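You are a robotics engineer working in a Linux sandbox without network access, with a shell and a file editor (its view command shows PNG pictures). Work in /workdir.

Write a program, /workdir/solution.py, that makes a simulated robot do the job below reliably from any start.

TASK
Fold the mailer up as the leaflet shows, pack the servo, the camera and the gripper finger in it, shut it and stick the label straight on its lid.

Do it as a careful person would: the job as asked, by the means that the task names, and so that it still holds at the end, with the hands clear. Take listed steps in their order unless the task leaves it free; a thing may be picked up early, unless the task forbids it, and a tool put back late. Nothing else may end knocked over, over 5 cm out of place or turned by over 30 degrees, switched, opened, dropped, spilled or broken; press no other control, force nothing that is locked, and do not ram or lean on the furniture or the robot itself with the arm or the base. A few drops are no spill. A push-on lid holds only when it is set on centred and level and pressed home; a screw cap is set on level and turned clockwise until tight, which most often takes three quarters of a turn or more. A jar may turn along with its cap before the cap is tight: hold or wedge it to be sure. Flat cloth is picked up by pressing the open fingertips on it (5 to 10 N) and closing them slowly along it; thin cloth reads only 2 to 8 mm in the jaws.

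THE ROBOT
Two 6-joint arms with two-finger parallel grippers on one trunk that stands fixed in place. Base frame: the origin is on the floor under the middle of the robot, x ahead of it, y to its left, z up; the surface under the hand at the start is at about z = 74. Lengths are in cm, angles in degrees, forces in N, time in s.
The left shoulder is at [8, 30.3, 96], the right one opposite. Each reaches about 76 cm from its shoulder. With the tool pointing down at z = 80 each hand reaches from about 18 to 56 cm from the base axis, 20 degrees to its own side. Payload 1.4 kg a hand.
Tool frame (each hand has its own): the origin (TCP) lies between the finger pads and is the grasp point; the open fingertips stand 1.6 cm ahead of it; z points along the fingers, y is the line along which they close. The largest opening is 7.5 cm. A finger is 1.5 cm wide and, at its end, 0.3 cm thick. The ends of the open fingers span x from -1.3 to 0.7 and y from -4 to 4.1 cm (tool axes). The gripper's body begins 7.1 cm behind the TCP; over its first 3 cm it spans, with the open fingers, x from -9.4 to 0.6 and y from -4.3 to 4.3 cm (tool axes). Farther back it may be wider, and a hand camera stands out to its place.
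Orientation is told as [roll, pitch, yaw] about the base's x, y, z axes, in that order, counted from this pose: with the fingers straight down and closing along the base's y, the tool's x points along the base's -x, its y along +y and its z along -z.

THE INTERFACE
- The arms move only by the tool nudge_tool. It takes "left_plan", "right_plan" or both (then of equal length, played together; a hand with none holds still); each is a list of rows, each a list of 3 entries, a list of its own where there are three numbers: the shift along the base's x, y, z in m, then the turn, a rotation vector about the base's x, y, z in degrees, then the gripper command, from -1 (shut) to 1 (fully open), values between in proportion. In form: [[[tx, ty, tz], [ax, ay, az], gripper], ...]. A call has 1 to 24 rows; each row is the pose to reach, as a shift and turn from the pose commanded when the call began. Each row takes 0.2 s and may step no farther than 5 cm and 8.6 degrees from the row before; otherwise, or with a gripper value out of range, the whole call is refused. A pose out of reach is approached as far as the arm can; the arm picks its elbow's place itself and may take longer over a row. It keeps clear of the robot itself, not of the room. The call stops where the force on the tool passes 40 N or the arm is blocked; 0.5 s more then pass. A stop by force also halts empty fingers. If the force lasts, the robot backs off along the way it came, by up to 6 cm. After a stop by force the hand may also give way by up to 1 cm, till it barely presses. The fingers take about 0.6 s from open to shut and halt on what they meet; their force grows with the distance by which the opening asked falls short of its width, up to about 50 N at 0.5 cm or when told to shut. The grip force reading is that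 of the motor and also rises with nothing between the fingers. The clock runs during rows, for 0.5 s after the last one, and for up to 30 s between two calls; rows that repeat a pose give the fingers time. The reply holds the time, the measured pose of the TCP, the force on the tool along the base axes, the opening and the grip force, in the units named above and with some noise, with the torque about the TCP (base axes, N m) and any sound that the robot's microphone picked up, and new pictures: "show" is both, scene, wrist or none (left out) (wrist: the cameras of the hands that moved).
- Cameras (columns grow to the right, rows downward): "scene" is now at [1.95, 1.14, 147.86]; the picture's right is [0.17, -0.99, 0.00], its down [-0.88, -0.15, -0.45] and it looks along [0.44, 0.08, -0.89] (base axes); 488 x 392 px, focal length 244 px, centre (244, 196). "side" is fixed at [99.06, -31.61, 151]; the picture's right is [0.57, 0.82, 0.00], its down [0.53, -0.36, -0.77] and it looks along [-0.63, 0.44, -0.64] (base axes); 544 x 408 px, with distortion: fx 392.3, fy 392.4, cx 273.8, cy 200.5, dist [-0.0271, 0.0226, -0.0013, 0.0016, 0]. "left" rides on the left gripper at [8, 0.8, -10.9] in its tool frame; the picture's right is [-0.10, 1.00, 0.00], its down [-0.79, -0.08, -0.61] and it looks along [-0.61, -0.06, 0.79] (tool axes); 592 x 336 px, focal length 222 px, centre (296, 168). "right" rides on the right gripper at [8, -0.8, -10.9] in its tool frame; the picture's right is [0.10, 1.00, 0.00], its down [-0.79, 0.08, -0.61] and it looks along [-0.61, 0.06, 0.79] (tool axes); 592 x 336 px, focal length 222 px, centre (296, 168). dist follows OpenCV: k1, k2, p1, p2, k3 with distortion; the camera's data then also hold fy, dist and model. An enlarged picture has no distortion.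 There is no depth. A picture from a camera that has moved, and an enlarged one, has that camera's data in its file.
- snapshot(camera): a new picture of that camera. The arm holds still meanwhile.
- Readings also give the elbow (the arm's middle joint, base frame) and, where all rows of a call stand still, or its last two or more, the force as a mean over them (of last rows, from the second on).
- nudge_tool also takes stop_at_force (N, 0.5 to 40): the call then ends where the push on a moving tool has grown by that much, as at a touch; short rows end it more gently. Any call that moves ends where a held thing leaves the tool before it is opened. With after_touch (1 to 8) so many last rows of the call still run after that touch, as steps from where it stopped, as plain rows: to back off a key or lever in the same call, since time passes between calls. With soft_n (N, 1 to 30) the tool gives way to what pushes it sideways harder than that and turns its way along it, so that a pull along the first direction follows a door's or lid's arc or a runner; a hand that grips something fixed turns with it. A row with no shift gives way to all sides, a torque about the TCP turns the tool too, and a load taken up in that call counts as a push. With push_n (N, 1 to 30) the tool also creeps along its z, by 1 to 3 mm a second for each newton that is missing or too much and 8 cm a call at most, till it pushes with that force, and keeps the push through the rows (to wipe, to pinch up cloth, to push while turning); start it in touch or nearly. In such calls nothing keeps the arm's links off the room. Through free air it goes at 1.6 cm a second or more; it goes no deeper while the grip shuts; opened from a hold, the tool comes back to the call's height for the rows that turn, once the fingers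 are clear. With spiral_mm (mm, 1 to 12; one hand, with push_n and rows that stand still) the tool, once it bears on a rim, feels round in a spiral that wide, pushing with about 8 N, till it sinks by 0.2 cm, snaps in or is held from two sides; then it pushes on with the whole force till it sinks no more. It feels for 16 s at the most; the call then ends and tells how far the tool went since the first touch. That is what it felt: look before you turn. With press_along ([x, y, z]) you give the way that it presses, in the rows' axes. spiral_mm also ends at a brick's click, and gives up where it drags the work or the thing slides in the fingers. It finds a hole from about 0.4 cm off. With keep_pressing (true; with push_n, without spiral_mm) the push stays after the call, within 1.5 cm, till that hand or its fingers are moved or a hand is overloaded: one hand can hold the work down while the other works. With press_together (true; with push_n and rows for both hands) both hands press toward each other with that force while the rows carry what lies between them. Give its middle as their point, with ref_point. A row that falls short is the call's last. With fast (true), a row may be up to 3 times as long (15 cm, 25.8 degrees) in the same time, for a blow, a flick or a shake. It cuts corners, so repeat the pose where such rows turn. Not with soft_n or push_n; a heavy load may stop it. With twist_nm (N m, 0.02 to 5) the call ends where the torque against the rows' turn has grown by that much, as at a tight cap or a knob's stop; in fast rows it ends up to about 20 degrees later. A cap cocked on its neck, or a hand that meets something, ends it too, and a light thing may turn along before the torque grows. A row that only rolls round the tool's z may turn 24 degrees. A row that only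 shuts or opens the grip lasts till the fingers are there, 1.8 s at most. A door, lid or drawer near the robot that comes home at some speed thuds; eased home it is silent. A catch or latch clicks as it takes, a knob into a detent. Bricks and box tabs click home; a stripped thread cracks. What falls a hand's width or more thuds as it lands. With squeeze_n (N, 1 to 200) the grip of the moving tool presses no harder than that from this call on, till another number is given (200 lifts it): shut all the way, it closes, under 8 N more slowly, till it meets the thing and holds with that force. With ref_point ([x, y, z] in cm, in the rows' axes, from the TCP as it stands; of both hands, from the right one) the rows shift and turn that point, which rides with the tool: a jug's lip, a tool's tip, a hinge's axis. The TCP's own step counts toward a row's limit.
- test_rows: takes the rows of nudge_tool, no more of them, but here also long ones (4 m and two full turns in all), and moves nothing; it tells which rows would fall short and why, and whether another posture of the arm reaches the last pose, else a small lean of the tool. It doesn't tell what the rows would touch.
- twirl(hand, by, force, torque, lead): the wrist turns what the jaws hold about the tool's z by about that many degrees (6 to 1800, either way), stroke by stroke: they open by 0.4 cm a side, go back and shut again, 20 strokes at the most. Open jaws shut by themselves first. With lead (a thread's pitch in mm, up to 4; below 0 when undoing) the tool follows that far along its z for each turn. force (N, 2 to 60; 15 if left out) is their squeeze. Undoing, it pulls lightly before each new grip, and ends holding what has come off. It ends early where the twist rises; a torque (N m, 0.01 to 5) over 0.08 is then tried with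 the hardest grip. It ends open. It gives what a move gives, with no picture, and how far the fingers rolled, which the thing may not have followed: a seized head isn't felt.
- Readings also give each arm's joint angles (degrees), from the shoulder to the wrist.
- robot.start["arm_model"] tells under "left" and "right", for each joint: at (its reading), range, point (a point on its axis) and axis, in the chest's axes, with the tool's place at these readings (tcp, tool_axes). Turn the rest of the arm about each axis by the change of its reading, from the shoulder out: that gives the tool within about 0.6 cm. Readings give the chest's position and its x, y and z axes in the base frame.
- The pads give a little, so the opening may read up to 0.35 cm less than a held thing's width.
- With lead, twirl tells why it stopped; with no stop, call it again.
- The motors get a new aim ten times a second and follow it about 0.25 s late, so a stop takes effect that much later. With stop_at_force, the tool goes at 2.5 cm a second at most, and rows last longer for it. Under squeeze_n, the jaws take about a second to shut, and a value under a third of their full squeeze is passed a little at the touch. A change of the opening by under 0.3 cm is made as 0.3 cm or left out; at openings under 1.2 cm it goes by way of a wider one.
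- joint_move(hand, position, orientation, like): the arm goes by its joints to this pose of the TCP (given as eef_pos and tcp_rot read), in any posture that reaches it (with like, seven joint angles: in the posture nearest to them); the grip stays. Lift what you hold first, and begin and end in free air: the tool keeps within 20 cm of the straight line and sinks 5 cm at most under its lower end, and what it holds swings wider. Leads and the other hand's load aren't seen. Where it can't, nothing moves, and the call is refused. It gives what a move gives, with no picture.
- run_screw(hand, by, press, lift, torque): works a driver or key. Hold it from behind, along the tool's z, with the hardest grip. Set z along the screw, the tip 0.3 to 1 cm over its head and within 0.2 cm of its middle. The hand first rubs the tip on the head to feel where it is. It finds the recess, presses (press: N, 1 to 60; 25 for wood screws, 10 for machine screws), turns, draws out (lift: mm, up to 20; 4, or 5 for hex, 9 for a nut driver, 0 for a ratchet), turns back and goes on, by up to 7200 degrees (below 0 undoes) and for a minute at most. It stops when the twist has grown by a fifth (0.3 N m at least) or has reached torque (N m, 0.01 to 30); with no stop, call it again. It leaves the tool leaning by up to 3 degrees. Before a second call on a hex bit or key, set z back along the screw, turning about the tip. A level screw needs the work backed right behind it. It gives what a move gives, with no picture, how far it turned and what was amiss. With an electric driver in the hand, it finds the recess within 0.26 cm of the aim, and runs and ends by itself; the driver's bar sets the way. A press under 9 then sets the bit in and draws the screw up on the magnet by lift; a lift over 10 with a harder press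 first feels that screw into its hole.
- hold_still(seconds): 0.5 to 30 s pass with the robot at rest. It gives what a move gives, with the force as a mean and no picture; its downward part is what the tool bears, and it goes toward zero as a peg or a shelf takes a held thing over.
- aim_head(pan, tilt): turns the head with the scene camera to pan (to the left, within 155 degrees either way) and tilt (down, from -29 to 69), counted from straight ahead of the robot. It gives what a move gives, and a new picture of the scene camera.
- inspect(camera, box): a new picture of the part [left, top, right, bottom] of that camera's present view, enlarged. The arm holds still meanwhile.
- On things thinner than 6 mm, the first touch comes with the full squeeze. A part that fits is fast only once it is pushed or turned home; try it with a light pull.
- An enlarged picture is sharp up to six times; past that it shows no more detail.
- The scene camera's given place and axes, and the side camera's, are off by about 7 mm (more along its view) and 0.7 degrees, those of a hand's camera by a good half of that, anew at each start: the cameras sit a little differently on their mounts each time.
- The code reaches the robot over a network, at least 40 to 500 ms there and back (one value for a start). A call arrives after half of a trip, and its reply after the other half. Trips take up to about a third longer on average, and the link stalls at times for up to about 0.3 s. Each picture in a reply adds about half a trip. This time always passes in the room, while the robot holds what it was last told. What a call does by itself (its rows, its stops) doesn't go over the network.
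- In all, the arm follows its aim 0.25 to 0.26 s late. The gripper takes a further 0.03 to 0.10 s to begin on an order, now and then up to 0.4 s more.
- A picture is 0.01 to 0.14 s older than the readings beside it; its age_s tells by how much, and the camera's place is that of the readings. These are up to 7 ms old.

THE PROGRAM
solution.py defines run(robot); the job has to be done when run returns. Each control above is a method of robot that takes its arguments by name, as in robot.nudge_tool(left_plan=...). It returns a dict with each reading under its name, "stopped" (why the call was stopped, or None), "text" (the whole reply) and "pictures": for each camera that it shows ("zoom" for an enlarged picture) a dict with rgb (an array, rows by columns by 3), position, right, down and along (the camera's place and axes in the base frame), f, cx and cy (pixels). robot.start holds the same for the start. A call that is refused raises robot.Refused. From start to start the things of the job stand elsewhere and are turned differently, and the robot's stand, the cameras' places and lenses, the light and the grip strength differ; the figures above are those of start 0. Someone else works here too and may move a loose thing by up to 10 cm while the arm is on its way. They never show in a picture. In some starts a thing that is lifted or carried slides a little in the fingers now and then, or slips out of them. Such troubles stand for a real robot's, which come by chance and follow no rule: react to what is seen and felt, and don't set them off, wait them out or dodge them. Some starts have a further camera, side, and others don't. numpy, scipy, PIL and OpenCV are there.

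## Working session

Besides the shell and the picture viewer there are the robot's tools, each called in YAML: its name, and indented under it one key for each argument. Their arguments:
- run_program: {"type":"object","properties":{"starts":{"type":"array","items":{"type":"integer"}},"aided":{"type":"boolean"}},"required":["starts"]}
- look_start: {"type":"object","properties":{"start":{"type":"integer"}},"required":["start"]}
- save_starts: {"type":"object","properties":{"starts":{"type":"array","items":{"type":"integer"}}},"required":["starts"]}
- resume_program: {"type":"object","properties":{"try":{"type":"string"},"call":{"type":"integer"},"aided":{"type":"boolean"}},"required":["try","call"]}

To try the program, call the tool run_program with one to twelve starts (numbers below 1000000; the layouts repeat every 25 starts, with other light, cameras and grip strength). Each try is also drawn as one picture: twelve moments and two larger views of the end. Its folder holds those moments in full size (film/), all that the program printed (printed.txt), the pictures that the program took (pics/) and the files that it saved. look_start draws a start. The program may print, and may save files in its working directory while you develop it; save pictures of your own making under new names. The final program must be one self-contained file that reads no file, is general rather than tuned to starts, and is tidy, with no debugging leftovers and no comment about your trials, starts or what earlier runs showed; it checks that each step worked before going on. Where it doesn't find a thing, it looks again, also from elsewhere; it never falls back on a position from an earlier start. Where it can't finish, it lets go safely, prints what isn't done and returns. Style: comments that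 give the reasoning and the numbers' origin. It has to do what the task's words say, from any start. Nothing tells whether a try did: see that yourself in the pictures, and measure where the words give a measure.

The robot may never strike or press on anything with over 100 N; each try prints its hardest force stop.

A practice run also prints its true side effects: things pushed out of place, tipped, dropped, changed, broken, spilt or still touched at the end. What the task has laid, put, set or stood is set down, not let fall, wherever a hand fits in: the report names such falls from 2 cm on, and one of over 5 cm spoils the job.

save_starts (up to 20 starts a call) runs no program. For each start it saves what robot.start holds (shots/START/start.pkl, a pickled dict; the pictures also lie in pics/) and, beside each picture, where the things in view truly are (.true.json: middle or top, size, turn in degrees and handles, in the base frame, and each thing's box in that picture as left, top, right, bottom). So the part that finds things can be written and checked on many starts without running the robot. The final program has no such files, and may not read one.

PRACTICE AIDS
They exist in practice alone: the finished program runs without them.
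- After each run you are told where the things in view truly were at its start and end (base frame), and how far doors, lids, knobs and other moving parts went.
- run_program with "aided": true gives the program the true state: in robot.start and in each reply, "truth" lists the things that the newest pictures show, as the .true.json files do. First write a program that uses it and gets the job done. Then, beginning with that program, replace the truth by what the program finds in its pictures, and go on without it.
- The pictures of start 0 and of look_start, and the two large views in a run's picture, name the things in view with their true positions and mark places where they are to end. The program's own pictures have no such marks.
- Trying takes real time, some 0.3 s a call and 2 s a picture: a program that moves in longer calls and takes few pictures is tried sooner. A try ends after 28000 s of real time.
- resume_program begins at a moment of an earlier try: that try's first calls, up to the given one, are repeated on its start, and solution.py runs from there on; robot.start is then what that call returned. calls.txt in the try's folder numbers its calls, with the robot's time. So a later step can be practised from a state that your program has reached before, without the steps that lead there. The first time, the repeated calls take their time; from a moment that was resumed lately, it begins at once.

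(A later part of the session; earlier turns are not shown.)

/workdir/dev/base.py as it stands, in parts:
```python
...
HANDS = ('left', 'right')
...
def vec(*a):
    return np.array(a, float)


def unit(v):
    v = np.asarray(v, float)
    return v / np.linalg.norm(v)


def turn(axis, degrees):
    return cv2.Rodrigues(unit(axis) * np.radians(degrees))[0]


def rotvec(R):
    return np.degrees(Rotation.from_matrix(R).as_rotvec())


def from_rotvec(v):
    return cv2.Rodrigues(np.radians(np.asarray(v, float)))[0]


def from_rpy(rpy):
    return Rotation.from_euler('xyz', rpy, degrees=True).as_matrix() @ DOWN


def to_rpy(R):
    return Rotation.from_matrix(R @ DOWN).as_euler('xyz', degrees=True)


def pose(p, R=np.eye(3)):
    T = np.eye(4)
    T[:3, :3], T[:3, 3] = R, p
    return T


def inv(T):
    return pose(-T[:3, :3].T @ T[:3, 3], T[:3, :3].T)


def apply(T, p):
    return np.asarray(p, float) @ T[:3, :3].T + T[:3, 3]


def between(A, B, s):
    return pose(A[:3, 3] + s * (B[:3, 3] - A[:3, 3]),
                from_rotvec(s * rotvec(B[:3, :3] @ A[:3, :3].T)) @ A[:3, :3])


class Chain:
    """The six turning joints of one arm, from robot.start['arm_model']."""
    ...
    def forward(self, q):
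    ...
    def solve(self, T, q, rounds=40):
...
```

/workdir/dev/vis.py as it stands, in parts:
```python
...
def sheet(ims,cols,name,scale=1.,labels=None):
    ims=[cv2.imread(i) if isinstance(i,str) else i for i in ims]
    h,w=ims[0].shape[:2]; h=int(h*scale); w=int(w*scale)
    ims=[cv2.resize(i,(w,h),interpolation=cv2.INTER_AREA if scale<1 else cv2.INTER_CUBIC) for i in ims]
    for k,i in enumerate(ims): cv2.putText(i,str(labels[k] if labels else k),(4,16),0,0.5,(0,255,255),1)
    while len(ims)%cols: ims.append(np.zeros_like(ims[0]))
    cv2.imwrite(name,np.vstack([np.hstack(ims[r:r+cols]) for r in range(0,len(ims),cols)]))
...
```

```bash
cd /workdir/dev && cat > bot1.py <<'E'
import json,pickle,sys
np.set_printoptions(suppress=True,linewidth=220,precision=2)
LOGF=open('log.txt','w',buffering=1)
def log(*a): print(*a,file=LOGF)
def sv(name,p): cv2.imwrite(name+'.png',p['rgb'][:,:,::-1])
SHORT={'mailer front wall':'F','mailer back wall':'B','mailer lid':'lid','mailer tuck flap':'tuck'}
for sd in ('left','right'):
    for a,b_ in (('front ear','fe'),('back ear','be'),('outer wall','o'),('wall top','t'),('inner wall','i'),('lid wing','w')): SHORT[f'mailer {sd} {a}']=sd[0].upper()+b_
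def tool(z,x=None,y=None):
    z=unit(z)
    if x is None: x=np.cross(y,z)
    x=unit(np.array(x)-z*(np.array(x)@z)); return np.c_[x,np.cross(z,x),z]
TIP=vec(0.05,0,1.6)
class Bot:
    def __init__(s,robot,st,offs,state=None):
        s.robot=robot; s.r=robot.start
        s.ch={h:Chain(st['arm_model'][h],np.array(st['chest position'])) for h in HANDS}
        s.cams=dict(st['pictures']); s.offs=offs
        s.cmd={h:s.read(h) for h in HANDS}
        s.grip={h:float(np.clip(s.r[h+'_finger_gap']/3.75-1,-1,1)) for h in HANDS}
        s.n=0; s.k=0; s.states={}
        if state: s.cmd,s.grip,s.n,s.M=state
    def read(s,h): return pose(s.r[h+'_eef_pos'],from_rpy(s.r[h+'_tcp_rot']))
    def q(s,h): return np.array(s.r[h+'_joint angles'])[[0,1,3,4,5,6]]
    def to_true(s,h,T):
        q,e=s.ch[h].solve(T,s.q(h)); return s.ch[h].forward(q+s.offs[h])[0]@inv(s.ch[h].forward(q)[0])@T
    def to_read(s,h,T):
        q,e=s.ch[h].solve(T,s.q(h))
        if e>0.1: log('   !! unreachable',h,T[:3,3],q,round(e,2))
        return s.ch[h].forward(q-s.offs[h])[0]@inv(s.ch[h].forward(q)[0])@T
    def true(s,h): return s.to_true(h,s.read(h))
    def at(s,p,R,tip=TIP):
        return s.M@pose(np.array(p,float)-R@tip,R)
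    def tip(s,h,tip=TIP): return apply(inv(s.M)@s.true(h),tip)
    def call(s,name,**k):
        r=getattr(s.robot,name)(**k); s.n+=1
        if 'left_eef_pos' in r: s.r=r
        s.last=r
        extra=[l for l in r['text'].split('\n') if not l.startswith(('t:','left_','right_','chest','head','left joints allow','right joints allow','truth','taken')) and 'times; it has' not in l and 'Enlarged' not in l]
        if extra: log('   #',s.n,extra)
        return r
    def save(s):
        s.states[s.n]=(dict(s.cmd),dict(s.grip),s.n,s.M); pickle.dump(s.states,open('states.pkl','wb'))
    def go(s,left=None,right=None,step=3.,ang=7.,hold=0,**k):
        paths={h:p for h,p in (('left',left),('right',right)) if p is not None}
        for h,p in paths.items():
            if not isinstance(p,list): p=[p]
            p=[w if isinstance(w,tuple) else (w,None) for w in p]
            paths[h]=[(None if T is None else s.to_read(h,T),g) for T,g in p]
        n=max(len(p) for p in paths.values())
        rows={h:[] for h in paths}; last={h:s.cmd[h] for h in paths}; g=dict(s.grip)
        for i in range(n):
            tgt={h:p[min(i,len(p)-1)] for h,p in paths.items()}
            tgt={h:(last[h] if T is None else T,gg) for h,(T,gg) in tgt.items()}
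            m=1
            for h,(T,gg) in tgt.items():
                m=max(m,int(np.ceil(np.linalg.norm(T[:3,3]-last[h][:3,3])/step)),int(np.ceil(np.linalg.norm(rotvec(T[:3,:3]@last[h][:3,:3].T))/ang)))
            for h,(T,gg) in tgt.items():
                if gg is not None: g[h]=gg
                rows[h]+=[(between(last[h],T,(j+1)/m),g[h]) for j in range(m)]
                last[h]=T
        for h in rows: rows[h]+=[rows[h][-1]]*hold
        N=len(next(iter(rows.values())))
        for a in range(0,N,24):
            plans={h+'_plan':[[((T[:3,3]-s.cmd[h][:3,3])/100).tolist(),rotvec(T[:3,:3]@s.cmd[h][:3,:3].T).tolist(),float(gg)] for T,gg in rows[h][a:a+24]] for h in rows}
            r=s.call('nudge_tool',**plans,**k)
            for h in rows: s.cmd[h],s.grip[h]=rows[h][a:a+24][-1]
            if r['stopped'] or 'out of reach' in r['text']:
                log('   stopped',r['stopped'])
                for h in rows: s.cmd[h]=s.read(h)
                break
        s.save()
        return r
    def angles(s,r=None):
        t={t['name']:t for t in (r or s.last).get('truth',[])}
        out=' '.join(f"{SHORT[k]}={t[k]['now']:.0f}" for k in SHORT if k in t)
        if 'mailer' in t: out+=f" M={t['mailer']['centre']},{t['mailer']['yaw']},{t['mailer']['tilt']}"
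        return out
    def show(s,tag,hands=HANDS):
        for h in hands:
            T=s.read(h); C=s.cmd[h]
            log(s.n,tag,h[0],'t',s.r['t'],'tip',s.tip(h),'err',s.M[:3,:3].T@(T[:3,3]-C[:3,3]),rotvec(T[:3,:3]@C[:3,:3].T).round(1),'F',(s.M[:3,:3].T@s.r[h+'_ft_force']).round(1),'gap',s.r[h+'_finger_gap'])
        log('      ',s.angles())
    def zoom(s,cam,p,size,name=None):
        P=s.cams[cam]
        d=apply(s.M,p)-P['position']; z=d@P['along']
        u=P['cx']+P['f']*(d@P['right'])/z; v=P['cy']+P['f']*(d@P['down'])/z; w=size/2*P['f']/z
        H,W=P['rgb'].shape[:2]; hh=w*H/W
        u=np.clip(u,w,W-w); v=np.clip(v,hh,H-hh)
        r=s.call('inspect',camera=cam,box=[int(u-w),int(v-hh),int(u+w),int(v+hh)])
        s.k+=1; sv(f'z{s.k:02d}_{s.n}_{name or cam}',r['pictures']['zoom']); log(s.n,'pic',s.k,name,s.angles()); s.save()
        return r['pictures']['zoom']
E
cat > e2.py <<'E'
OFFS={'left':vec(0.82,-0.67,1.67,-2.29,1.29,0.36),'right':vec(-0.67,0.52,-0.3,0.51,-0.91,-4.87)}
def run(robot):
    import os; log(os.getcwd(),os.path.exists('/workdir/dev/base.py'))
    b=Bot(robot,robot.start,OFFS); b.M=pose([41.5,-2.2,74.0],turn([0,0,1],-100.2))
    RL=tool([0.45,0,-1],x=[1,0,0])
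    RR=tool([-0.3,0.27,-1],x=[-1,0,0])
    b.go(left=(b.at([-5,0,8],RL),-1),right=(b.at([5,-15,8],RR),-1)); b.show('above')
    b.go(left=b.at([-5,0,1],RL),right=b.at([5,-15,1],RR)); b.show('near')
    for z in (0,-1,-2): b.go(left=b.at([-5,0,z],RL)); b.show(f'press{z}',['left'])
    for z in (0,-0.5,-1): b.go(right=b.at([5,-15,z],RR)); b.show(f'touch{z}',['right'])
    b.zoom('scene',[3,-8,2],30)
    b.go(right=b.at([5,-12.3,-0.7],RR),step=0.5); b.show('push')
    b.call('snapshot',camera='right'); sv('hand1',b.last['pictures']['right'])
    for a in (5,15,30,50):
        t=np.radians(a); b.go(right=b.at([5,-6.15-5.8*np.cos(t),5.8*np.sin(t)],RR),step=0.5); b.show(f'arc{a}',['right'])
        b.zoom('side',[3,-8,2],30)
    for a in (60,90,120):
        ts=np.radians(np.arange(40,a+1,10))
        b.go(right=[b.at([5,-6.15-5.*np.cos(t)-0.5*np.sin(t),5.*np.sin(t)-0.5*np.cos(t)],RR) for t in ts],step=1); b.show(f'arc{a}',['right'])
        b.zoom('scene',[3,-4,2],40)
        b.go(right=[b.at([5,-6.15-5.*np.cos(t),5.*np.sin(t)],RR) for t in ts[::-1]]+[b.at([5,-12,1],RR)],step=1); b.show(f'back{a}',['right'])
        b.zoom('scene',[3,-4,2],40)
    b.call('hold_still',seconds=10); b.zoom('scene',[3,-4,2],40)
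E
cat base.py bot1.py e2.py > ../solution.py; cat > last.sh <<'E'
#!/bin/bash
# usage: last.sh [cols] [scale]
d=$(ls -d /workdir/runs/* | tail -1); echo $d; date; cut -c1-230 $d/log.txt
cd /workdir/dev; python3 -c "
from vis import *
import glob,os
f=sorted(glob.glob('$d/z*.png'))
if f: sheet(f,${1:-4},'t.png',${2:-0.8},[os.path.basename(x)[:-4] for x in f])"
E
chmod +x last.sh
```

```text
(no output)
```

run_program:
  starts: [9]
  aided: true

```text
start 9: the program ran to its end; ended at 35 s after 33 calls; force stops 0; side effects: spares box is still touched; picture: runs/006_start9/film.png
truly, at the start (base frame, cm): mailer middle [41.5, -2.2, 74.1], turned -100.0 degrees; servo middle [28.5, 40.4, 74.9], turned 28.0 degrees; mailer inside top [41.9, -2.3, 74.3], turned -100.0 degrees; camera middle [27.8, 25.1, 74.9], turned 112.0 degrees; gripper finger middle [45.3, 44.8, 74.9], turned 16.0 degrees; label middle [33.0, -38.2, 81.5], turned -105.0 degrees; mailer left front ear middle [34.4, 11.6, 74.1], turned to -0.0 degrees (shut 90.0, open 0.0); label feeder middle [37.1, -39.3, 77.7], turned -105.0 degrees; mailer left inner wall middle [45.2, 18.1, 74.1], turned to 0.0 degrees (shut 90.0, open 0.0); mailer left wall top middle [44.5, 14.5, 74.1], turned to 0.0 degrees (shut 90.0, open 0.0); mailer left outer wall middle [43.9, 10.8, 74.1], turned to 0.0 degrees (shut 90.0, open 0.0); mailer front wall middle [32.1, -0.5, 74.1], turned to 0.0 degrees (shut 90.0, open 0.0); mailer left back ear middle [53.0, 8.2, 74.1], turned to 0.0 degrees (shut 90.0, open 0.0); mailer right inner wall middle [37.8, -22.5, 74.1], turned to 0.0 degrees (shut 90.0, open 0.0); mailer right wall top middle [38.5, -18.9, 74.1], turned to 0.0 degrees (shut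 90.0, open 0.0); mailer back wall middle [50.9, -3.9, 74.1], turned to -0.0 degrees (shut 90.0, open 0.0)
truly, at the end (base frame, cm): mailer middle [41.8, -3.2, 74.1], turned -100.0 degrees; servo middle [28.5, 40.4, 74.9], turned 28.0 degrees; mailer inside top [42.2, -3.2, 74.3], turned -100.0 degrees; camera middle [27.8, 25.1, 74.9], turned 112.0 degrees; gripper finger middle [45.3, 44.8, 74.9], turned 16.0 degrees; label middle [33.0, -38.2, 81.5], turned -105.0 degrees; mailer left outer wall middle [44.1, 9.9, 74.1], turned to 0.0 degrees (shut 90.0, open 0.0); mailer right front ear middle [30.3, -13.5, 74.2], turned to 0.0 degrees (shut 90.0, open 0.0); mailer left wall top middle [44.8, 13.6, 74.1], turned to -0.0 degrees (shut 90.0, open 0.0); mailer left back ear middle [53.2, 7.2, 74.2], turned to 0.0 degrees (shut 90.0, open 0.0); mailer back wall middle [51.2, -4.9, 74.1], turned to 0.0 degrees (shut 90.0, open 0.0); mailer left front ear middle [34.7, 10.6, 74.2], turned to 0.0 degrees (shut 90.0, open 0.0); mailer front wall middle [32.4, -1.5, 74.2], turned to 0.0 degrees (shut 90.0, open 0.0); mailer left inner wall middle [45.5, 17.2, 74.2], turned to -0.0 degrees (shut 90.0, open 0.0); mailer right outer wall middle [39.4, -16.2, 74.1], turned to 0.0 degrees (shut 90.0, open 0.0); mailer right wall top middle [38.8, -19.9, 74.2], turned to -0.0 degrees (shut 90.0, open 0.0)
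truly, parts that move: mailer left front ear turns from 90 (shut) to 0 (open) degrees: -0 at the start, -0 to -0 on the way, 0 at the end; mailer left inner wall turns from 90 (shut) to 0 (open) degrees: 0 at the start, 0 to 0 on the way, -0 at the end; mailer left wall top turns from 90 (shut) to 0 (open) degrees: 0 at the start, 0 to 0 on the way, -0 at the end; mailer left outer wall turns from 90 (shut) to 0 (open) degrees: 0 at the start, 0 to 0 on the way, 0 at the end; mailer front wall turns from 90 (shut) to 0 (open) degrees: 0 at the start, 0 to 0 on the way, 0 at the end; mailer left back ear turns from 90 (shut) to 0 (open) degrees: 0 at the start, 0 to 0 on the way, 0 at the end; mailer right inner wall turns from 90 (shut) to 0 (open) degrees: 0 at the start, 0 to 0 on the way, 0 at the end; mailer right wall top turns from 90 (shut) to 0 (open) degrees: 0 at the start, 0 to 0 on the way, -0 at the end
```

```bash
/workdir/dev/last.sh
```

```text
/workdir/runs/006_start9
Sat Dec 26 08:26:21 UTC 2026
/workdir/runs/006_start9 True
   !! unreachable right [25.37 -4.88 83.47] [ 49.47  -1.6  150.54   9.47  94.3  118.  ] 7.83
   # 1 ['right hand out of reach, approached as far as the arm can: row 13 (row 13: joint 6 at its end (1 is at the shoulder); short by 1.4 cm and 4.0 degrees)']
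   stopped None
1 above l t 3.3 tip [-7.27 -1.27  9.95] err [0. 0. 0.] [0. 0. 0.] F [-0.6  1.3  0.3] gap 0.0
1 above r t 3.3 tip [ 10.89 -13.03  10.96] err [0. 0. 0.] [0. 0. 0.] F [0.5 0.6 0.6] gap 0.0
       F=0 B=-0 Lfe=-0 Lbe=0 Lo=0 Lt=0 Li=0 Rfe=-0 Ro=0 Rt=0 M=[41.5, -2.2, 74.1],-100.0,0
   !! unreachable right [25.37 -4.88 76.47] [ 49.47  18.01 155.13 -14.73  94.3  118.  ] 7.83
   # 2 ['right hand out of reach, approached as far as the arm can: row 1 (row 1: joint 6 at its end (1 is at the shoulder); short by 2.8 cm and 4.0 degrees)']
   stopped None
2 near l t 4.2 tip [-6.89 -0.76  7.52] err [0. 0. 0.] [0. 0. 0.] F [-0.4  1.2  0.2] gap 0.0
2 near r t 4.2 tip [ 10.84 -13.05  10.96] err [0. 0. 0.] [0. 0. 0.] F [-0.6  0.6  0.6] gap 0.0
       F=0 B=-0 Lfe=-0 Lbe=0 Lo=0 Lt=0 Li=0 Rfe=-0 Ro=0 Rt=0 M=[41.5, -2.2, 74.1],-100.0,0
3 press0 l t 5.4 tip [-4.98  0.03  0.35] err [0.01 0.02 0.34] [-0.5 -0.3  0.2] F [-0.6  0.4  1.6] gap 0.0
       F=0 B=0 Lfe=0 Lbe=0 Lo=-0 Lt=0 Li=0 Rfe=-0 Ro=0 Rt=-0 M=[41.5, -2.2, 74.1],-100.0,0
4 press-1 l t 6.3 tip [-4.69  0.15  0.28] err [0.26 0.14 1.27] [-1.8 -0.3  0.2] F [-3.7 -3.   8.4] gap 0.0
       F=0 B=0 Lfe=0 Lbe=0 Lo=0 Lt=0 Li=0 Rfe=-0 Ro=-0 Rt=-0 M=[41.6, -2.6, 74.1],-100.0,0
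5 press-2 l t 7.2 tip [-4.25  0.48  0.24] err [0.64 0.48 2.21] [-3.5 -0.5  0. ] F [-2.7 -2.1  7.5] gap 0.0
       F=0 B=0 Lfe=0 Lbe=0 Lo=0 Lt=-0 Li=-0 Rfe=0 Ro=0 Rt=0 M=[41.8, -3.1, 74.1],-100.0,0
   !! unreachable right [25.37 -4.88 75.47] [ 49.47  21.3  155.27 -18.16  94.3  118.  ] 7.83
   # 6 ['right hand out of reach, approached as far as the arm can: row 1 (row 1: joint 6 at its end (1 is at the shoulder); short by 2.4 cm and 3.0 degrees)']
   stopped None
6 touch0 r t 8.1 tip [ 10.8  -13.02  10.77] err [0. 0. 0.] [0. 0. 0.] F [ 0.3 -0.2  0.7] gap 0.0
       F=0 B=0 Lfe=0 Lbe=0 Lo=0 Lt=-0 Li=-0 Rfe=0 Ro=0 Rt=0 M=[41.8, -3.1, 74.1],-100.0,0
   !! unreachable right [25.37 -4.88 74.97] [ 49.47  22.97 155.29 -19.85  94.3  118.  ] 7.83
   # 7 ['right hand out of reach, approached as far as the arm can: row 1 (row 1: joint 6 at its end (1 is at the shoulder); short by 2.6 cm and 3.0 degrees)']
   stopped None
7 touch-0.5 r t 9.0 tip [ 10.83 -12.91  10.54] err [0. 0. 0.] [0. 0. 0.] F [ 0.1 -0.1  0.1] gap 0.0
       F=0 B=0 Lfe=0 Lbe=0 Lo=0 Lt=-0 Li=-0 Rfe=0 Ro=0 Rt=0 M=[41.8, -3.1, 74.1],-100.0,0
   !! unreachable right [25.37 -4.88 74.47] [ 49.47  24.66 155.27 -21.52  94.3  118.  ] 7.83
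   # 8 ['right hand out of reach, approached as far as the arm can: row 1 (row 1: joint 6 at its end (1 is at the shoulder); short by 2.3 cm and 3.0 degrees)']
   stopped None
8 touch-1 r t 9.8 tip [ 10.85 -12.95  10.36] err [0. 0. 0.] [0. 0. 0.] F [ 0.8 -0.8  0.5] gap 0.0
       F=0 B=0 Lfe=0 Lbe=0 Lo=0 Lt=-0 Li=-0 Rfe=0 Ro=0 Rt=0 M=[41.8, -3.1, 74.1],-100.0,0
9 pic 1 None F=0 B=0 Lfe=0 Lbe=0 Lo=0 Lt=-0 Li=-0 Rfe=0 Ro=0 Rt=0 M=[41.8, -3.1, 74.1],-100.0,0
   !! unreachable right [28.03 -5.36 74.77] [ 44.12  25.02 151.69 -18.58  92.33 118.  ] 6.47
   # 10 ['right hand out of reach, approached as far as the arm can: row 2 (row 2: joint 6 at its end (1 is at the shoulder); short by 0.6 cm and 1.0 degrees)']
   stopped None
10 push l t 11.2 tip [-4.24  0.49  0.24] err [0.65 0.48 2.21] [-3.5 -0.5  0. ] F [-2.2 -1.1  8.7] gap 0.0
10 push r t 11.2 tip [ 10.79 -12.84   9.92] err [0. 0. 0.] [0. 0. 0.] F [0.1 1.1 0.7] gap 0.0
       F=0 B=0 Lfe=0 Lbe=0 Lo=0 Lt=-0 Li=-0 Rfe=0 Ro=0 Rt=0 M=[41.8, -3.1, 74.1],-100.0,0
   !! unreachable right [28.4  -5.42 75.98] [ 43.43  21.58 151.09 -14.57  92.07 118.  ] 6.29
   # 12 ['right hand out of reach, approached as far as the arm can: row 1 (row 1: joint 6 at its end (1 is at the shoulder); short by 0.3 cm and 1.0 degrees)']
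   stopped None
12 arc5 r t 12.4 tip [ 10.79 -12.72   9.68] err [0. 0. 0.] [0. 0. 0.] F [-0.2  0.3  0.6] gap 0.0
       F=0 B=0 Lfe=0 Lbe=0 Lo=0 Lt=-0 Li=-0 Rfe=0 Ro=0 Rt=0 M=[41.8, -3.1, 74.1],-100.0,0
13 pic 2 None F=0 B=0 Lfe=0 Lbe=0 Lo=0 Lt=-0 Li=-0 Rfe=0 Ro=0 Rt=0 M=[41.8, -3.1, 74.1],-100.0,0
   !! unreachable right [28.57 -5.45 76.97] [ 43.11  18.78 150.65 -11.33  91.95 118.  ] 6.21
   # 14 ['right hand out of reach, approached as far as the arm can: row 1 (row 1: joint 6 at its end (1 is at the shoulder); short by 0.4 cm and 1.0 degrees)']
   stopped None
14 arc15 r t 13.6 tip [ 10.72 -12.59   9.51] err [0. 0. 0.] [0. 0. 0.] F [ 0.8 -0.9  0.9] gap 0.0
       F=0 B=0 Lfe=0 Lbe=0 Lo=0 Lt=-0 Li=-0 Rfe=0 Ro=0 Rt=0 M=[41.8, -3.1, 74.1],-100.0,0
15 pic 3 None F=0 B=0 Lfe=0 Lbe=0 Lo=0 Lt=-0 Li=-0 Rfe=0 Ro=0 Rt=0 M=[41.8, -3.1, 74.1],-100.0,0
   !! unreachable right [29.14 -5.56 78.37] [ 42.06  15.36 149.32  -6.62  91.56 118.  ] 5.95
   # 16 ['right hand out of reach, approached as far as the arm can: row 1 (row 1: joint 6 at its end (1 is at the shoulder); short by 0.3 cm and 1.0 degrees)']
   stopped None
16 arc30 r t 14.7 tip [ 10.81 -12.48   9.36] err [0. 0. 0.] [0. 0. 0.] F [-0.7  0.1  1.3] gap 0.0
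       F=0 B=0 Lfe=0 Lbe=0 Lo=0 Lt=-0 Li=-0 Rfe=0 Ro=0 Rt=0 M=[41.8, -3.1, 74.1],-100.0,0
17 pic 4 None F=0 B=0 Lfe=0 Lbe=0 Lo=0 Lt=-0 Li=-0 Rfe=0 Ro=0 Rt=0 M=[41.8, -3.1, 74.1],-100.0,0
   !! unreachable right [30.41 -5.79 79.91] [ 39.82  12.7  146.58  -1.25  90.73 118.  ] 5.38
   # 18 ['right hand out of reach, approached as far as the arm can: row 1 (row 1: joint 6 at its end (1 is at the shoulder); short by 0.4 cm and 1.0 degrees)']
   stopped None
18 arc50 r t 15.9 tip [ 10.72 -12.37   9.19] err [0. 0. 0.] [0. 0. 0.] F [-1.3  1.1  0.8] gap 0.0
       F=0 B=0 Lfe=0 Lbe=0 Lo=0 Lt=-0 Li=-0 Rfe=0 Ro=0 Rt=0 M=[41.8, -3.1, 74.1],-100.0,0
19 pic 5 None F=0 B=0 Lfe=0 Lbe=0 Lo=0 Lt=-0 Li=-0 Rfe=0 Ro=0 Rt=-0 M=[41.8, -3.1, 74.1],-100.0,0
   !! unreachable right [30.   -5.71 78.3 ] [ 40.54  16.36 148.03  -6.36  91.   118.  ] 5.56
   !! unreachable right [30.54 -5.81 78.98] [ 39.6   15.16 146.87  -4.    90.65 118.  ] 5.32
   !! unreachable right [31.2  -5.93 79.55] [ 38.51  14.44 145.52  -1.95  90.24 118.  ] 5.05
   # 20 ['right hand out of reach, approached as far as the arm can: row 1 (row 1: joint 6 at its end (1 is at the shoulder); short by 0.9 cm and 2.0 degrees)']
   stopped None
20 arc60 r t 17.1 tip [ 10.79 -12.42   9.03] err [0. 0. 0.] [0. 0. 0.] F [ 0.1 -1.5  0.7] gap 0.0
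       F=0 B=0 Lfe=0 Lbe=0 Lo=0 Lt=-0 Li=-0 Rfe=0 Ro=0 Rt=-0 M=[41.8, -3.1, 74.1],-100.0,0
21 pic 6 None F=0 B=0 Lfe=0 Lbe=0 Lo=0 Lt=-0 Li=-0 Rfe=0 Ro=0 Rt=-0 M=[41.8, -3.1, 74.1],-100.0,0
   !! unreachable right [31.62 -6.   79.8 ] [ 37.82  14.32 144.69  -0.99  89.98 118.  ] 4.87
   !! unreachable right [30.92 -5.88 79.3 ] [ 38.97  14.75 146.1   -2.84  90.41 118.  ] 5.16
   !! unreachable right [30.31 -5.77 78.68] [ 39.99  15.67 147.37  -5.02  90.79 118.  ] 5.42
   !! unreachable right [28.33 -5.41 76.47] [ 43.56  20.06 151.12 -13.07  92.12 118.  ] 6.33
   # 22 ['right hand out of reach, approached as far as the arm can: row 1 (row 1: joint 6 at its end (1 is at the shoulder); short by 0.8 cm and 2.0 degrees)']
   stopped None
22 back60 r t 18.4 tip [ 10.75 -12.28   8.82] err [0. 0. 0.] [0. 0. 0.] F [-0.3 -0.2 -0.5] gap 0.0
       F=0 B=0 Lfe=0 Lbe=0 Lo=0 Lt=-0 Li=-0 Rfe=0 Ro=0 Rt=-0 M=[41.8, -3.1, 74.1],-100.0,0
23 pic 7 None F=0 B=0 Lfe=0 Lbe=0 Lo=0 Lt=-0 Li=-0 Rfe=0 Ro=0 Rt=-0 M=[41.8, -3.1, 74.1],-100.0,0
   !! unreachable right [30.   -5.71 78.3 ] [ 40.54  16.36 148.03  -6.36  91.   118.  ] 5.56
   !! unreachable right [30.54 -5.81 78.98] [ 39.6   15.16 146.87  -4.    90.65 118.  ] 5.32
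   !! unreachable right [31.2  -5.93 79.55] [ 38.51  14.44 145.52  -1.95  90.24 118.  ] 5.05
   !! unreachable right [31.94 -6.06 80.  ] [ 37.31  14.21 144.05  -0.25  89.8  118.  ] 4.75
   !! unreachable right [32.74 -6.21 80.31] [ 36.06  14.45 142.5    1.08  89.33 118.  ] 4.43
   !! unreachable right [33.59 -6.36 80.47] [ 34.79  15.1  140.92   2.02  88.86 118.  ] 4.11
   # 24 ['right hand out of reach, approached as far as the arm can: row 1 (row 1: joint 6 at its end (1 is at the shoulder); short by 0.7 cm and 2.0 degrees)']
   stopped None
24 arc90 r t 19.6 tip [ 10.77 -12.12   8.66] err [0. 0. 0.] [0. 0. 0.] F [-0.1 -1.1  1.6] gap 0.0
       F=0 B=0 Lfe=0 Lbe=0 Lo=0 Lt=-0 Li=-0 Rfe=0 Ro=0 Rt=-0 M=[41.8, -3.1, 74.1],-100.0,0
25 pic 8 None F=0 B=0 Lfe=0 Lbe=0 Lo=0 Lt=-0 Li=-0 Rfe=0 Ro=0 Rt=-0 M=[41.8, -3.1, 74.1],-100.0,0
   !! unreachable right [34.08 -6.45 80.47] [ 34.08  15.7  140.05   2.31  88.59 118.  ] 3.93
   !! unreachable right [33.23 -6.29 80.39] [ 35.33  14.83 141.61   1.6   89.06 118.  ] 4.24
   !! unreachable right [32.4  -6.14 80.17] [ 36.59  14.35 143.17   0.49  89.52 118.  ] 4.56
   !! unreachable right [31.62 -6.   79.8 ] [ 37.82  14.32 144.69  -0.99  89.98 118.  ] 4.87
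   !! unreachable right [30.92 -5.88 79.3 ] [ 38.97  14.75 146.1   -2.84  90.41 118.  ] 5.16
   !! unreachable right [30.31 -5.77 78.68] [ 39.99  15.67 147.37  -5.02  90.79 118.  ] 5.42
   !! unreachable right [28.33 -5.41 76.47] [ 43.56  20.06 151.12 -13.07  92.12 118.  ] 6.33
   # 26 ['right hand out of reach, approached as far as the arm can: row 1 (row 1: joint 6 at its end (1 is at the shoulder); short by 0.8 cm and 2.0 degrees)']
   stopped None
26 back90 r t 20.9 tip [ 10.8  -12.08   8.43] err [0. 0. 0.] [0. 0. 0.] F [ 0.7 -2.   0. ] gap 0.0
       F=0 B=0 Lfe=0 Lbe=0 Lo=0 Lt=-0 Li=-0 Rfe=0 Ro=0 Rt=-0 M=[41.8, -3.1, 74.1],-100.0,0
27 pic 9 None F=0 B=0 Lfe=0 Lbe=0 Lo=0 Lt=-0 Li=-0 Rfe=0 Ro=0 Rt=-0 M=[41.8, -3.1, 74.1],-100.0,0
   !! unreachable right [30.   -5.71 78.3 ] [ 40.54  16.36 148.03  -6.36  91.   118.  ] 5.56
   !! unreachable right [30.54 -5.81 78.98] [ 39.6   15.16 146.87  -4.    90.65 118.  ] 5.32
   !! unreachable right [31.2  -5.93 79.55] [ 38.51  14.44 145.52  -1.95  90.24 118.  ] 5.05
   !! unreachable right [31.94 -6.06 80.  ] [ 37.31  14.21 144.05  -0.25  89.8  118.  ] 4.75
   !! unreachable right [32.74 -6.21 80.31] [ 36.06  14.45 142.5    1.08  89.33 118.  ] 4.43
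   !! unreachable right [33.59 -6.36 80.47] [ 34.79  15.1  140.92   2.02  88.86 118.  ] 4.11
   !! unreachable right [34.45 -6.51 80.48] [ 33.55  16.13 139.37   2.57  88.4  118.  ] 3.79
   !! unreachable right [35.3  -6.67 80.34] [ 32.38  17.46 137.88   2.76  87.96 118.  ] 3.5
   !! unreachable right [36.12 -6.81 80.05] [ 31.31  19.05 136.49   2.6   87.56 118.  ] 3.23
   # 28 ['right hand out of reach, approached as far as the arm can: row 1 (row 1: joint 6 at its end (1 is at the shoulder); short by 0.9 cm and 2.0 degrees)']
   stopped None
28 arc120 r t 22.1 tip [ 10.84 -11.99   8.33] err [0. 0. 0.] [0. 0. 0.] F [ 0.4 -0.7 -0.2] gap 0.0
       F=0 B=0 Lfe=0 Lbe=0 Lo=0 Lt=-0 Li=-0 Rfe=0 Ro=0 Rt=-0 M=[41.8, -3.1, 74.1],-100.0,0
29 pic 10 None F=0 B=0 Lfe=0 Lbe=0 Lo=0 Lt=-0 Li=-0 Rfe=0 Ro=0 Rt=-0 M=[41.8, -3.1, 74.1],-100.0,0
   !! unreachable right [36.54 -6.89 79.8 ] [ 30.76  20.08 135.79   2.3   87.36 118.  ] 3.09
   !! unreachable right [35.77 -6.75 80.17] [ 31.77  18.38 137.1    2.65  87.73 118.  ] 3.34
   !! unreachable right [34.94 -6.6  80.39] [ 32.88  16.9  138.53   2.66  88.14 118.  ] 3.62
   !! unreachable right [34.08 -6.45 80.47] [ 34.08  15.7  140.05   2.31  88.59 118.  ] 3.93
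   !! unreachable right [33.23 -6.29 80.39] [ 35.33  14.83 141.61   1.6   89.06 118.  ] 4.24
   !! unreachable right [32.4  -6.14 80.17] [ 36.59  14.35 143.17   0.49  89.52 118.  ] 4.56
   !! unreachable right [31.62 -6.   79.8 ] [ 37.82  14.32 144.69  -0.99  89.98 118.  ] 4.87
   !! unreachable right [30.92 -5.88 79.3 ] [ 38.97  14.75 146.1   -2.84  90.41 118.  ] 5.16
   !! unreachable right [30.31 -5.77 78.68] [ 39.99  15.67 147.37  -5.02  90.79 118.  ] 5.42
   !! unreachable right [28.33 -5.41 76.47] [ 43.56  20.06 151.12 -13.07  92.12 118.  ] 6.33
   # 30 ['right hand out of reach, approached as far as the arm can: row 1 (row 1: joint 6 at its end (1 is at the shoulder); short by 0.5 cm and 1.0 degrees)']
   stopped None
30 back120 r t 23.4 tip [ 10.66 -11.54   8.16] err [0. 0. 0.] [0. 0. 0.] F [ 1.2 -1.7  0.1] gap 0.0
       F=0 B=0 Lfe=0 Lbe=0 Lo=0 Lt=-0 Li=-0 Rfe=0 Ro=0 Rt=-0 M=[41.8, -3.1, 74.1],-100.0,0
31 pic 11 None F=0 B=0 Lfe=0 Lbe=0 Lo=0 Lt=-0 Li=-0 Rfe=0 Ro=0 Rt=-0 M=[41.8, -3.1, 74.1],-100.0,0
33 pic 12 None F=0 B=0 Lfe=0 Lbe=0 Lo=0 Lt=-0 Li=-0 Rfe=0 Ro=0 Rt=-0 M=[41.8, -3.2, 74.1],-100.0,0
```

View /workdir/dev/t.png

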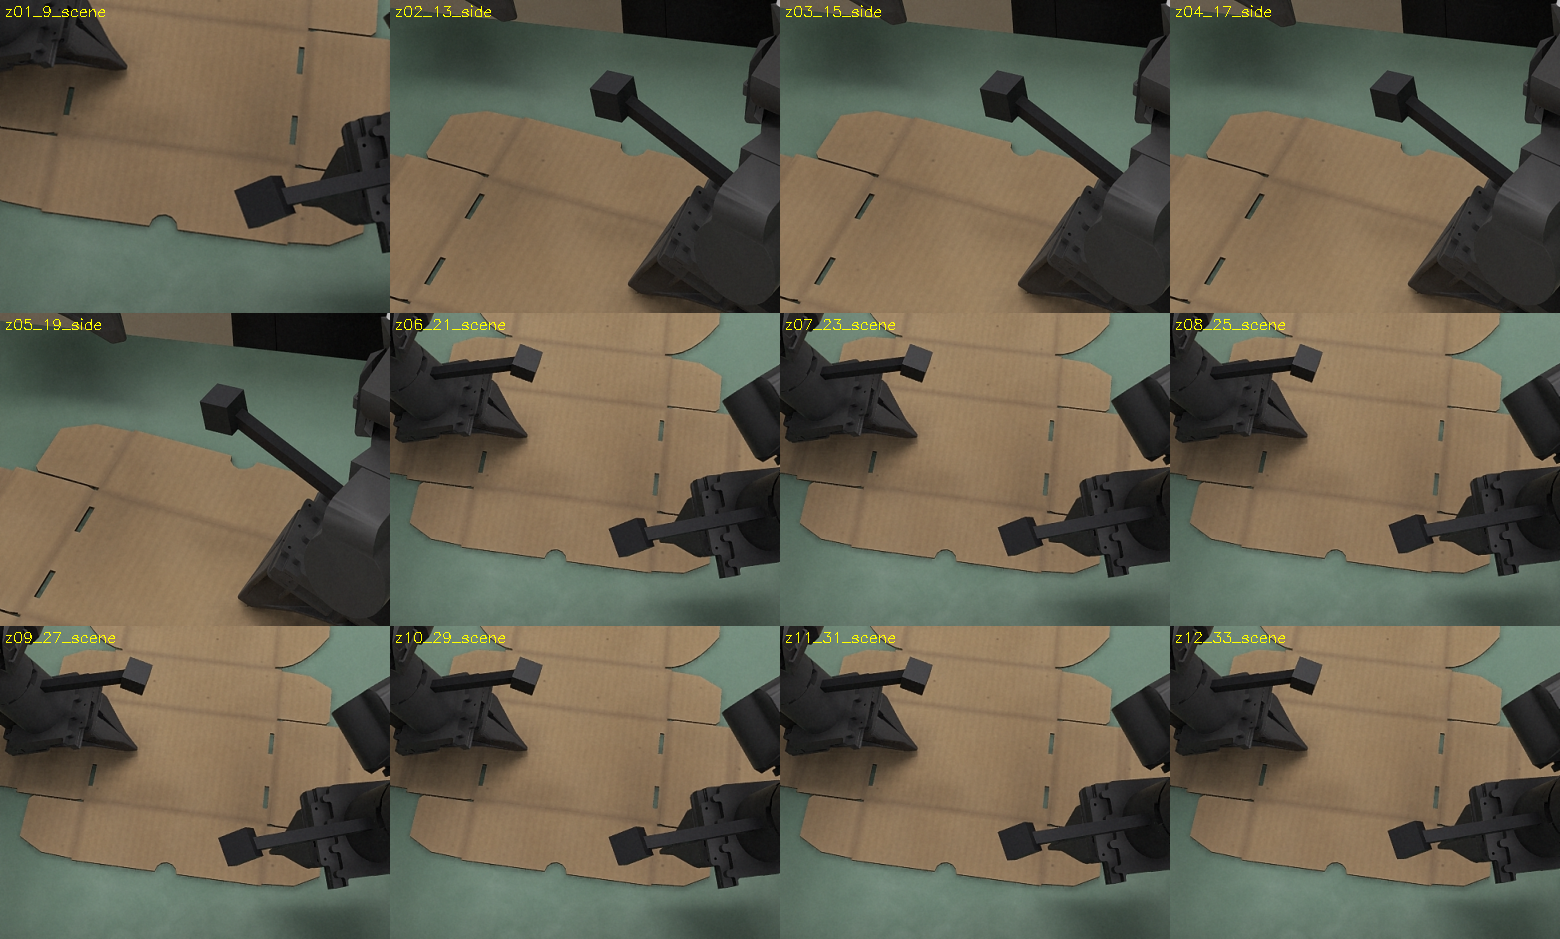

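```bash
cd /workdir/dev && python3 - <<'E'
s=open('bot1.py').read()
s=s.replace('''    def to_read(s,h,T):
        q,e=s.ch[h].solve(T,s.q(h))
        if e>0.1: log('   !! unreachable',h,T[:3,3],q,round(e,2))
        return s.ch[h].forward(q-s.offs[h])[0]@inv(s.ch[h].forward(q)[0])@T
''','''    def to_read(s,h,T,F=None):
        q,e=s.ch[h].solve(T,s.q(h))
        if e>0.1: raise RuntimeError(f'unreachable {h} {apply(inv(s.M)@T,TIP)} {q} {e:.2f}')
        now,pts,ax=s.ch[h].forward(q); dq=0
        if F is not None:
            dq=np.degrees(np.cross(ax,apply(T,TIP)-pts)/100@(s.M[:3,:3]@np.array(F,float))/KP)
        return s.ch[h].forward(q-s.offs[h]+dq)[0]@inv(now)@T
''')
s=s.replace("paths[h]=[(None if T is None else s.to_read(h,T),g) for T,g in p]","paths[h]=[(None if w[0] is None else s.to_read(h,w[0],*w[2:]),w[1]) for w in p]")
s=s.replace("TIP=vec(0.05,0,1.6)","TIP=vec(0.05,0,1.6)\nKP=vec(80,80,80,10,10,10)")
s=s.replace("                break\n","                s.save(); raise RuntimeError('stopped')\n")
s=s.replace("'gap',s.r[h+'_finger_gap'])","'gap',s.r[h+'_finger_gap'],*(['dq',s.q(h)-s.ch[h].solve(C,s.q(h))[0],'Tq',s.r[h+'_wrist_torque']] if dq else []))").replace("def show(s,tag,hands=HANDS):","def show(s,tag,hands=HANDS,dq=False):")
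open('bot1.py','w').write(s)
E
cat > dry.py <<'E'
import sys,pickle,os,runpy,numpy as np
sys.path.insert(0,'/workdir/dev')
from base import *
class Fake:
    class Refused(Exception): pass
    def __init__(s,n):
        s.start=pickle.load(open(f'/workdir/shots/{n}/start.pkl','rb')); s.r=dict(s.start); s.r['text']=''
        s.ch={h:Chain(s.start['arm_model'][h],np.array(s.start['chest position'])) for h in HANDS}
        s.T={h:pose(s.r[h+'_eef_pos'],from_rpy(s.r[h+'_tcp_rot'])) for h in HANDS}
        s.q={h:np.array(s.r[h+'_joint angles'])[[0,1,3,4,5,6]] for h in HANDS}
    def nudge_tool(s,left_plan=None,right_plan=None,**k):
        s.r=dict(s.r)
        for h,pl in (('left',left_plan),('right',right_plan)):
            if pl is None: continue
            T0=s.T[h]
            for i,(d,a,g) in enumerate(pl):
                T=pose(T0[:3,3]+100*np.array(d),from_rotvec(a)@T0[:3,:3]); q,e=s.ch[h].solve(T,s.q[h])
                if e>0.1: print('ROW SHORT',h,i,T[:3,3].round(1),q.round(0),e)
                s.T[h],s.q[h]=T,q
            s.r[h+'_eef_pos']=T[:3,3].tolist(); s.r[h+'_tcp_rot']=to_rpy(T[:3,:3]).tolist(); s.r[h+'_joint angles']=np.insert(q,2,0).tolist(); s.r[h+'_finger_gap']=3.75*(g+1)
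        s.r['t']+=0.5+0.2*len(left_plan or right_plan)
        return s.r
    def __getattr__(s,n):
        def f(**k):
            r=dict(s.r); r['pictures']=dict(s.start['pictures'],zoom=s.start['pictures']['scene']); return r
        return f
os.makedirs('/tmp/dry',exist_ok=True); os.chdir('/tmp/dry')
R=Fake(int(sys.argv[1])); runpy.run_path('/workdir/solution.py')['run'](R); print('dry ok',R.r['t'])
E
cat > e2.py <<'E'
OFFS={'left':vec(0.82,-0.67,1.67,-2.29,1.29,0.36),'right':vec(-0.67,0.52,-0.3,0.51,-0.91,-4.87)}
def run(robot):
    b=Bot(robot,robot.start,OFFS); b.M=pose([41.5,-2.2,74.0],turn([0,0,1],-100.2))
    RL=tool([0.45,0,-1],x=[-1,-0.5,0])
    RR=tool([-0.3,0.2,-1],x=[1,0,0])
    b.go(left=(b.at([-6,0,8],RL),-1),right=(b.at([7,-15,10],RR),-1))
    b.go(left=b.at([-6,0,0.3],RL),right=b.at([7,-15,0.5],RR)); b.show('near',dq=1)
    for f in (5,10): b.go(left=(b.at([-6,0,0.3],RL),-1,[0,0,-f])); b.show(f'press{f}',['left'],dq=1)
    for f in (3,): b.go(right=(b.at([7,-15,0],RR),-1,[0,0,-f])); b.show(f'touch{f}',['right'],dq=1)
    b.go(right=(b.at([7,-13.3,0],RR),-1,[0,4,-2]),step=0.5); b.show('push',dq=1)
    b.zoom('side',[3,-8,2],30)
    for a in (5,15,30,50):
        t=np.radians(a); b.go(right=(b.at([7,-6.15-7.1*np.cos(t),7.1*np.sin(t)],RR),-1,[0,4*np.cos(t),0]),step=0.5); b.show(f'arc{a}',['right'])
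        if a in (15,50): b.zoom('side',[3,-8,2],30)
    for a in (60,90,120):
        ts=np.radians(np.arange(40,a+1,10))
        b.go(right=[b.at([7,-6.15-5.5*np.cos(t)-0.5*np.sin(t),5.5*np.sin(t)-0.5*np.cos(t)],RR) for t in ts],step=1); b.show(f'arc{a}',['right'])
        b.zoom('scene',[3,-4,2],40)
        b.go(right=[b.at([7,-6.15-5.5*np.cos(t),5.5*np.sin(t)],RR) for t in ts[::-1]]+[b.at([7,-12,1],RR)],step=1); b.show(f'back{a}',['right'])
    b.call('hold_still',seconds=10); b.zoom('scene',[3,-4,2],40)
E
cat base.py bot1.py e2.py > ../solution.py; python3 dry.py 9
```

```text
dry ok 27.8
```

run_program:
  starts: [9]
  aided: true

```text
start 9: the program crashed; ended at 8 s after 5 calls; force stops 1, the hardest at 40 N; side effects: none; picture: runs/007_start9/film.png
truly, at the start (base frame, cm): mailer middle [41.5, -2.2, 74.1], turned -100.0 degrees; servo middle [28.5, 40.4, 74.9], turned 28.0 degrees; mailer inside top [41.9, -2.3, 74.3], turned -100.0 degrees; camera middle [27.8, 25.1, 74.9], turned 112.0 degrees; gripper finger middle [45.3, 44.8, 74.9], turned 16.0 degrees; label middle [33.0, -38.2, 81.5], turned -105.0 degrees; mailer left front ear middle [34.4, 11.6, 74.1], turned to -0.0 degrees (shut 90.0, open 0.0); label feeder middle [37.1, -39.3, 77.7], turned -105.0 degrees; mailer left inner wall middle [45.2, 18.1, 74.1], turned to 0.0 degrees (shut 90.0, open 0.0); mailer left wall top middle [44.5, 14.5, 74.1], turned to 0.0 degrees (shut 90.0, open 0.0); mailer left outer wall middle [43.9, 10.8, 74.1], turned to 0.0 degrees (shut 90.0, open 0.0); mailer front wall middle [32.1, -0.5, 74.1], turned to 0.0 degrees (shut 90.0, open 0.0); mailer left back ear middle [53.0, 8.2, 74.1], turned to 0.0 degrees (shut 90.0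, open 0.0); mailer right inner wall middle [37.8, -22.5, 74.1], turned to 0.0 degrees (shut 90.0, open 0.0); mailer right wall top middle [38.5, -18.9, 74.1], turned to 0.0 degrees (shut 90.0, open 0.0); mailer back wall middle [50.9, -3.9, 74.1], turned to -0.0 degrees (shut 90.0, open 0.0)
truly, at the end (base frame, cm): mailer middle [41.5, -2.2, 74.1], turned -100.0 degrees; servo middle [28.5, 40.4, 74.9], turned 28.0 degrees; mailer inside top [41.9, -2.3, 74.3], turned -100.0 degrees; camera middle [27.8, 25.1, 74.9], turned 112.0 degrees; gripper finger middle [45.3, 44.8, 74.9], turned 16.0 degrees; label middle [33.0, -38.2, 81.5], turned -105.0 degrees; mailer left outer wall middle [43.9, 10.8, 74.2], turned to 0.0 degrees (shut 90.0, open 0.0); mailer right front ear middle [30.1, -12.6, 74.2], turned to -0.0 degrees (shut 90.0, open 0.0); mailer front wall middle [32.1, -0.5, 74.2], turned to 0.0 degrees (shut 90.0, open 0.0); mailer left wall top middle [44.6, 14.5, 74.2], turned to -0.0 degrees (shut 90.0, open 0.0); mailer left back ear middle [53.0, 8.1, 74.2], turned to 0.0 degrees (shut 90.0, open 0.0); mailer left front ear middle [34.4, 11.5, 74.2], turned to 0.0 degrees (shut 90.0, open 0.0); mailer back wall middle [50.9, -3.9, 74.1], turned to 0.0 degrees (shut 90.0, open 0.0); mailer left inner wall middle [45.2, 18.1, 74.2], turned to -0.0 degrees (shut 90.0, open 0.0); mailer right outer wall middle [39.1, -15.3, 74.2], turned to -0.0 degrees (shut 90.0, open 0.0); mailer right wall top middle [38.5, -18.9, 74.2], turned to -0.0 degrees (shut 90.0, open 0.0)
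truly, parts that move: mailer left front ear turns from 90 (shut) to 0 (open) degrees: -0 at the start, -0 to -0 on the way, 0 at the end; mailer left inner wall turns from 90 (shut) to 0 (open) degrees: 0 at the start, 0 to 0 on the way, -0 at the end; mailer left wall top turns from 90 (shut) to 0 (open) degrees: 0 at the start, 0 to 0 on the way, -0 at the end; mailer left outer wall turns from 90 (shut) to 0 (open) degrees: 0 at the start, 0 to 0 on the way, 0 at the end; mailer front wall turns from 90 (shut) to 0 (open) degrees: 0 at the start, 0 to 0 on the way, 0 at the end; mailer left back ear turns from 90 (shut) to 0 (open) degrees: 0 at the start, 0 to 0 on the way, 0 at the end; mailer right inner wall turns from 90 (shut) to 0 (open) degrees: 0 at the start, 0 to 0 on the way, 0 at the end; mailer right wall top turns from 90 (shut) to 0 (open) degrees: 0 at the start, 0 to 0 on the way, -0 at the end
Traceback (most recent call last):
  File "solution.py", line 194, in run
    for f in (3,): b.go(right=(b.at([7,-15,0],RR),-1,[0,0,-f])); b.show(f'touch{f}',['right'],dq=1)
                   ~~~~^^^^^^^^^^^^^^^^^^^^^^^^^^^^^^^^^^^^^^^^
  File "solution.py", line 164, in go
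    s.save(); raise RuntimeError('stopped')
              ^^^^^^^^^^^^^^^^^^^^^^^^^^^^^
RuntimeError: stopped
```

```bash
/workdir/dev/last.sh
```

```text
/workdir/runs/007_start9
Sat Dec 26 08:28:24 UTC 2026
2 near l t 4.8 tip [-6.11  0.56  0.89] err [-0.11  0.53  0.59] [ 0.1 -0.6  0.6] F [-0.2  0.4  0.5] gap 0.0 dq [-0.28 -0.22 -1.11  0.66  0.39  0.37] Tq [0.04, 0.01, 0.03]
2 near r t 4.8 tip [  6.7  -14.8    0.97] err [-0.29  0.2   0.47] [ 0.4 -0.  -0.2] F [-0.8 -0.3  1. ] gap 0.0 dq [-0.26 -0.68 -0.74  1.   -0.19  0.05] Tq [-0.08, 0.06, -0.01]
       F=0 B=-0 Lfe=-0 Lbe=0 Lo=0 Lt=0 Li=0 Rfe=-0 Ro=0 Rt=0 M=[41.5, -2.2, 74.1],-100.0,0
3 press5 l t 5.7 tip [-6.33  0.21  0.27] err [0.39 1.11 1.48] [-1.7 -1.6  0.5] F [-0.3  1.3  4.9] gap 0.0 dq [-0.28 -1.25 -1.31  0.23 -0.66  0.22] Tq [-0.02, 0.0, 0.02]
       F=0 B=0 Lfe=0 Lbe=0 Lo=0 Lt=-0 Li=-0 Rfe=-0 Ro=-0 Rt=-0 M=[41.5, -2.2, 74.1],-100.0,0
4 press10 l t 6.6 tip [-6.42  0.18  0.17] err [1.04 2.06 2.82] [-3.7 -3.1  0.5] F [-0.1 -0.8 11.5] gap 0.0 dq [-0.28 -2.68 -2.11  0.11 -1.71  0.47] Tq [0.0, -0.03, 0.03]
       F=0 B=0 Lfe=0 Lbe=0 Lo=0 Lt=-0 Li=-0 Rfe=-0 Ro=-0 Rt=-0 M=[41.5, -2.2, 74.1],-100.0,0
   # 5 ['stops so far: 1, the hardest at 40 N', 'stopped in row 1 (right hand): the force on the tool passed its limit at 40 N (the readings are from after the stop); the commanded pose is now the measured one']
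   stopped stopped in row 1 (right hand): the force on the tool passed its limit at 40 N (the readings are from after the stop); the commanded pose is now the measured one
```

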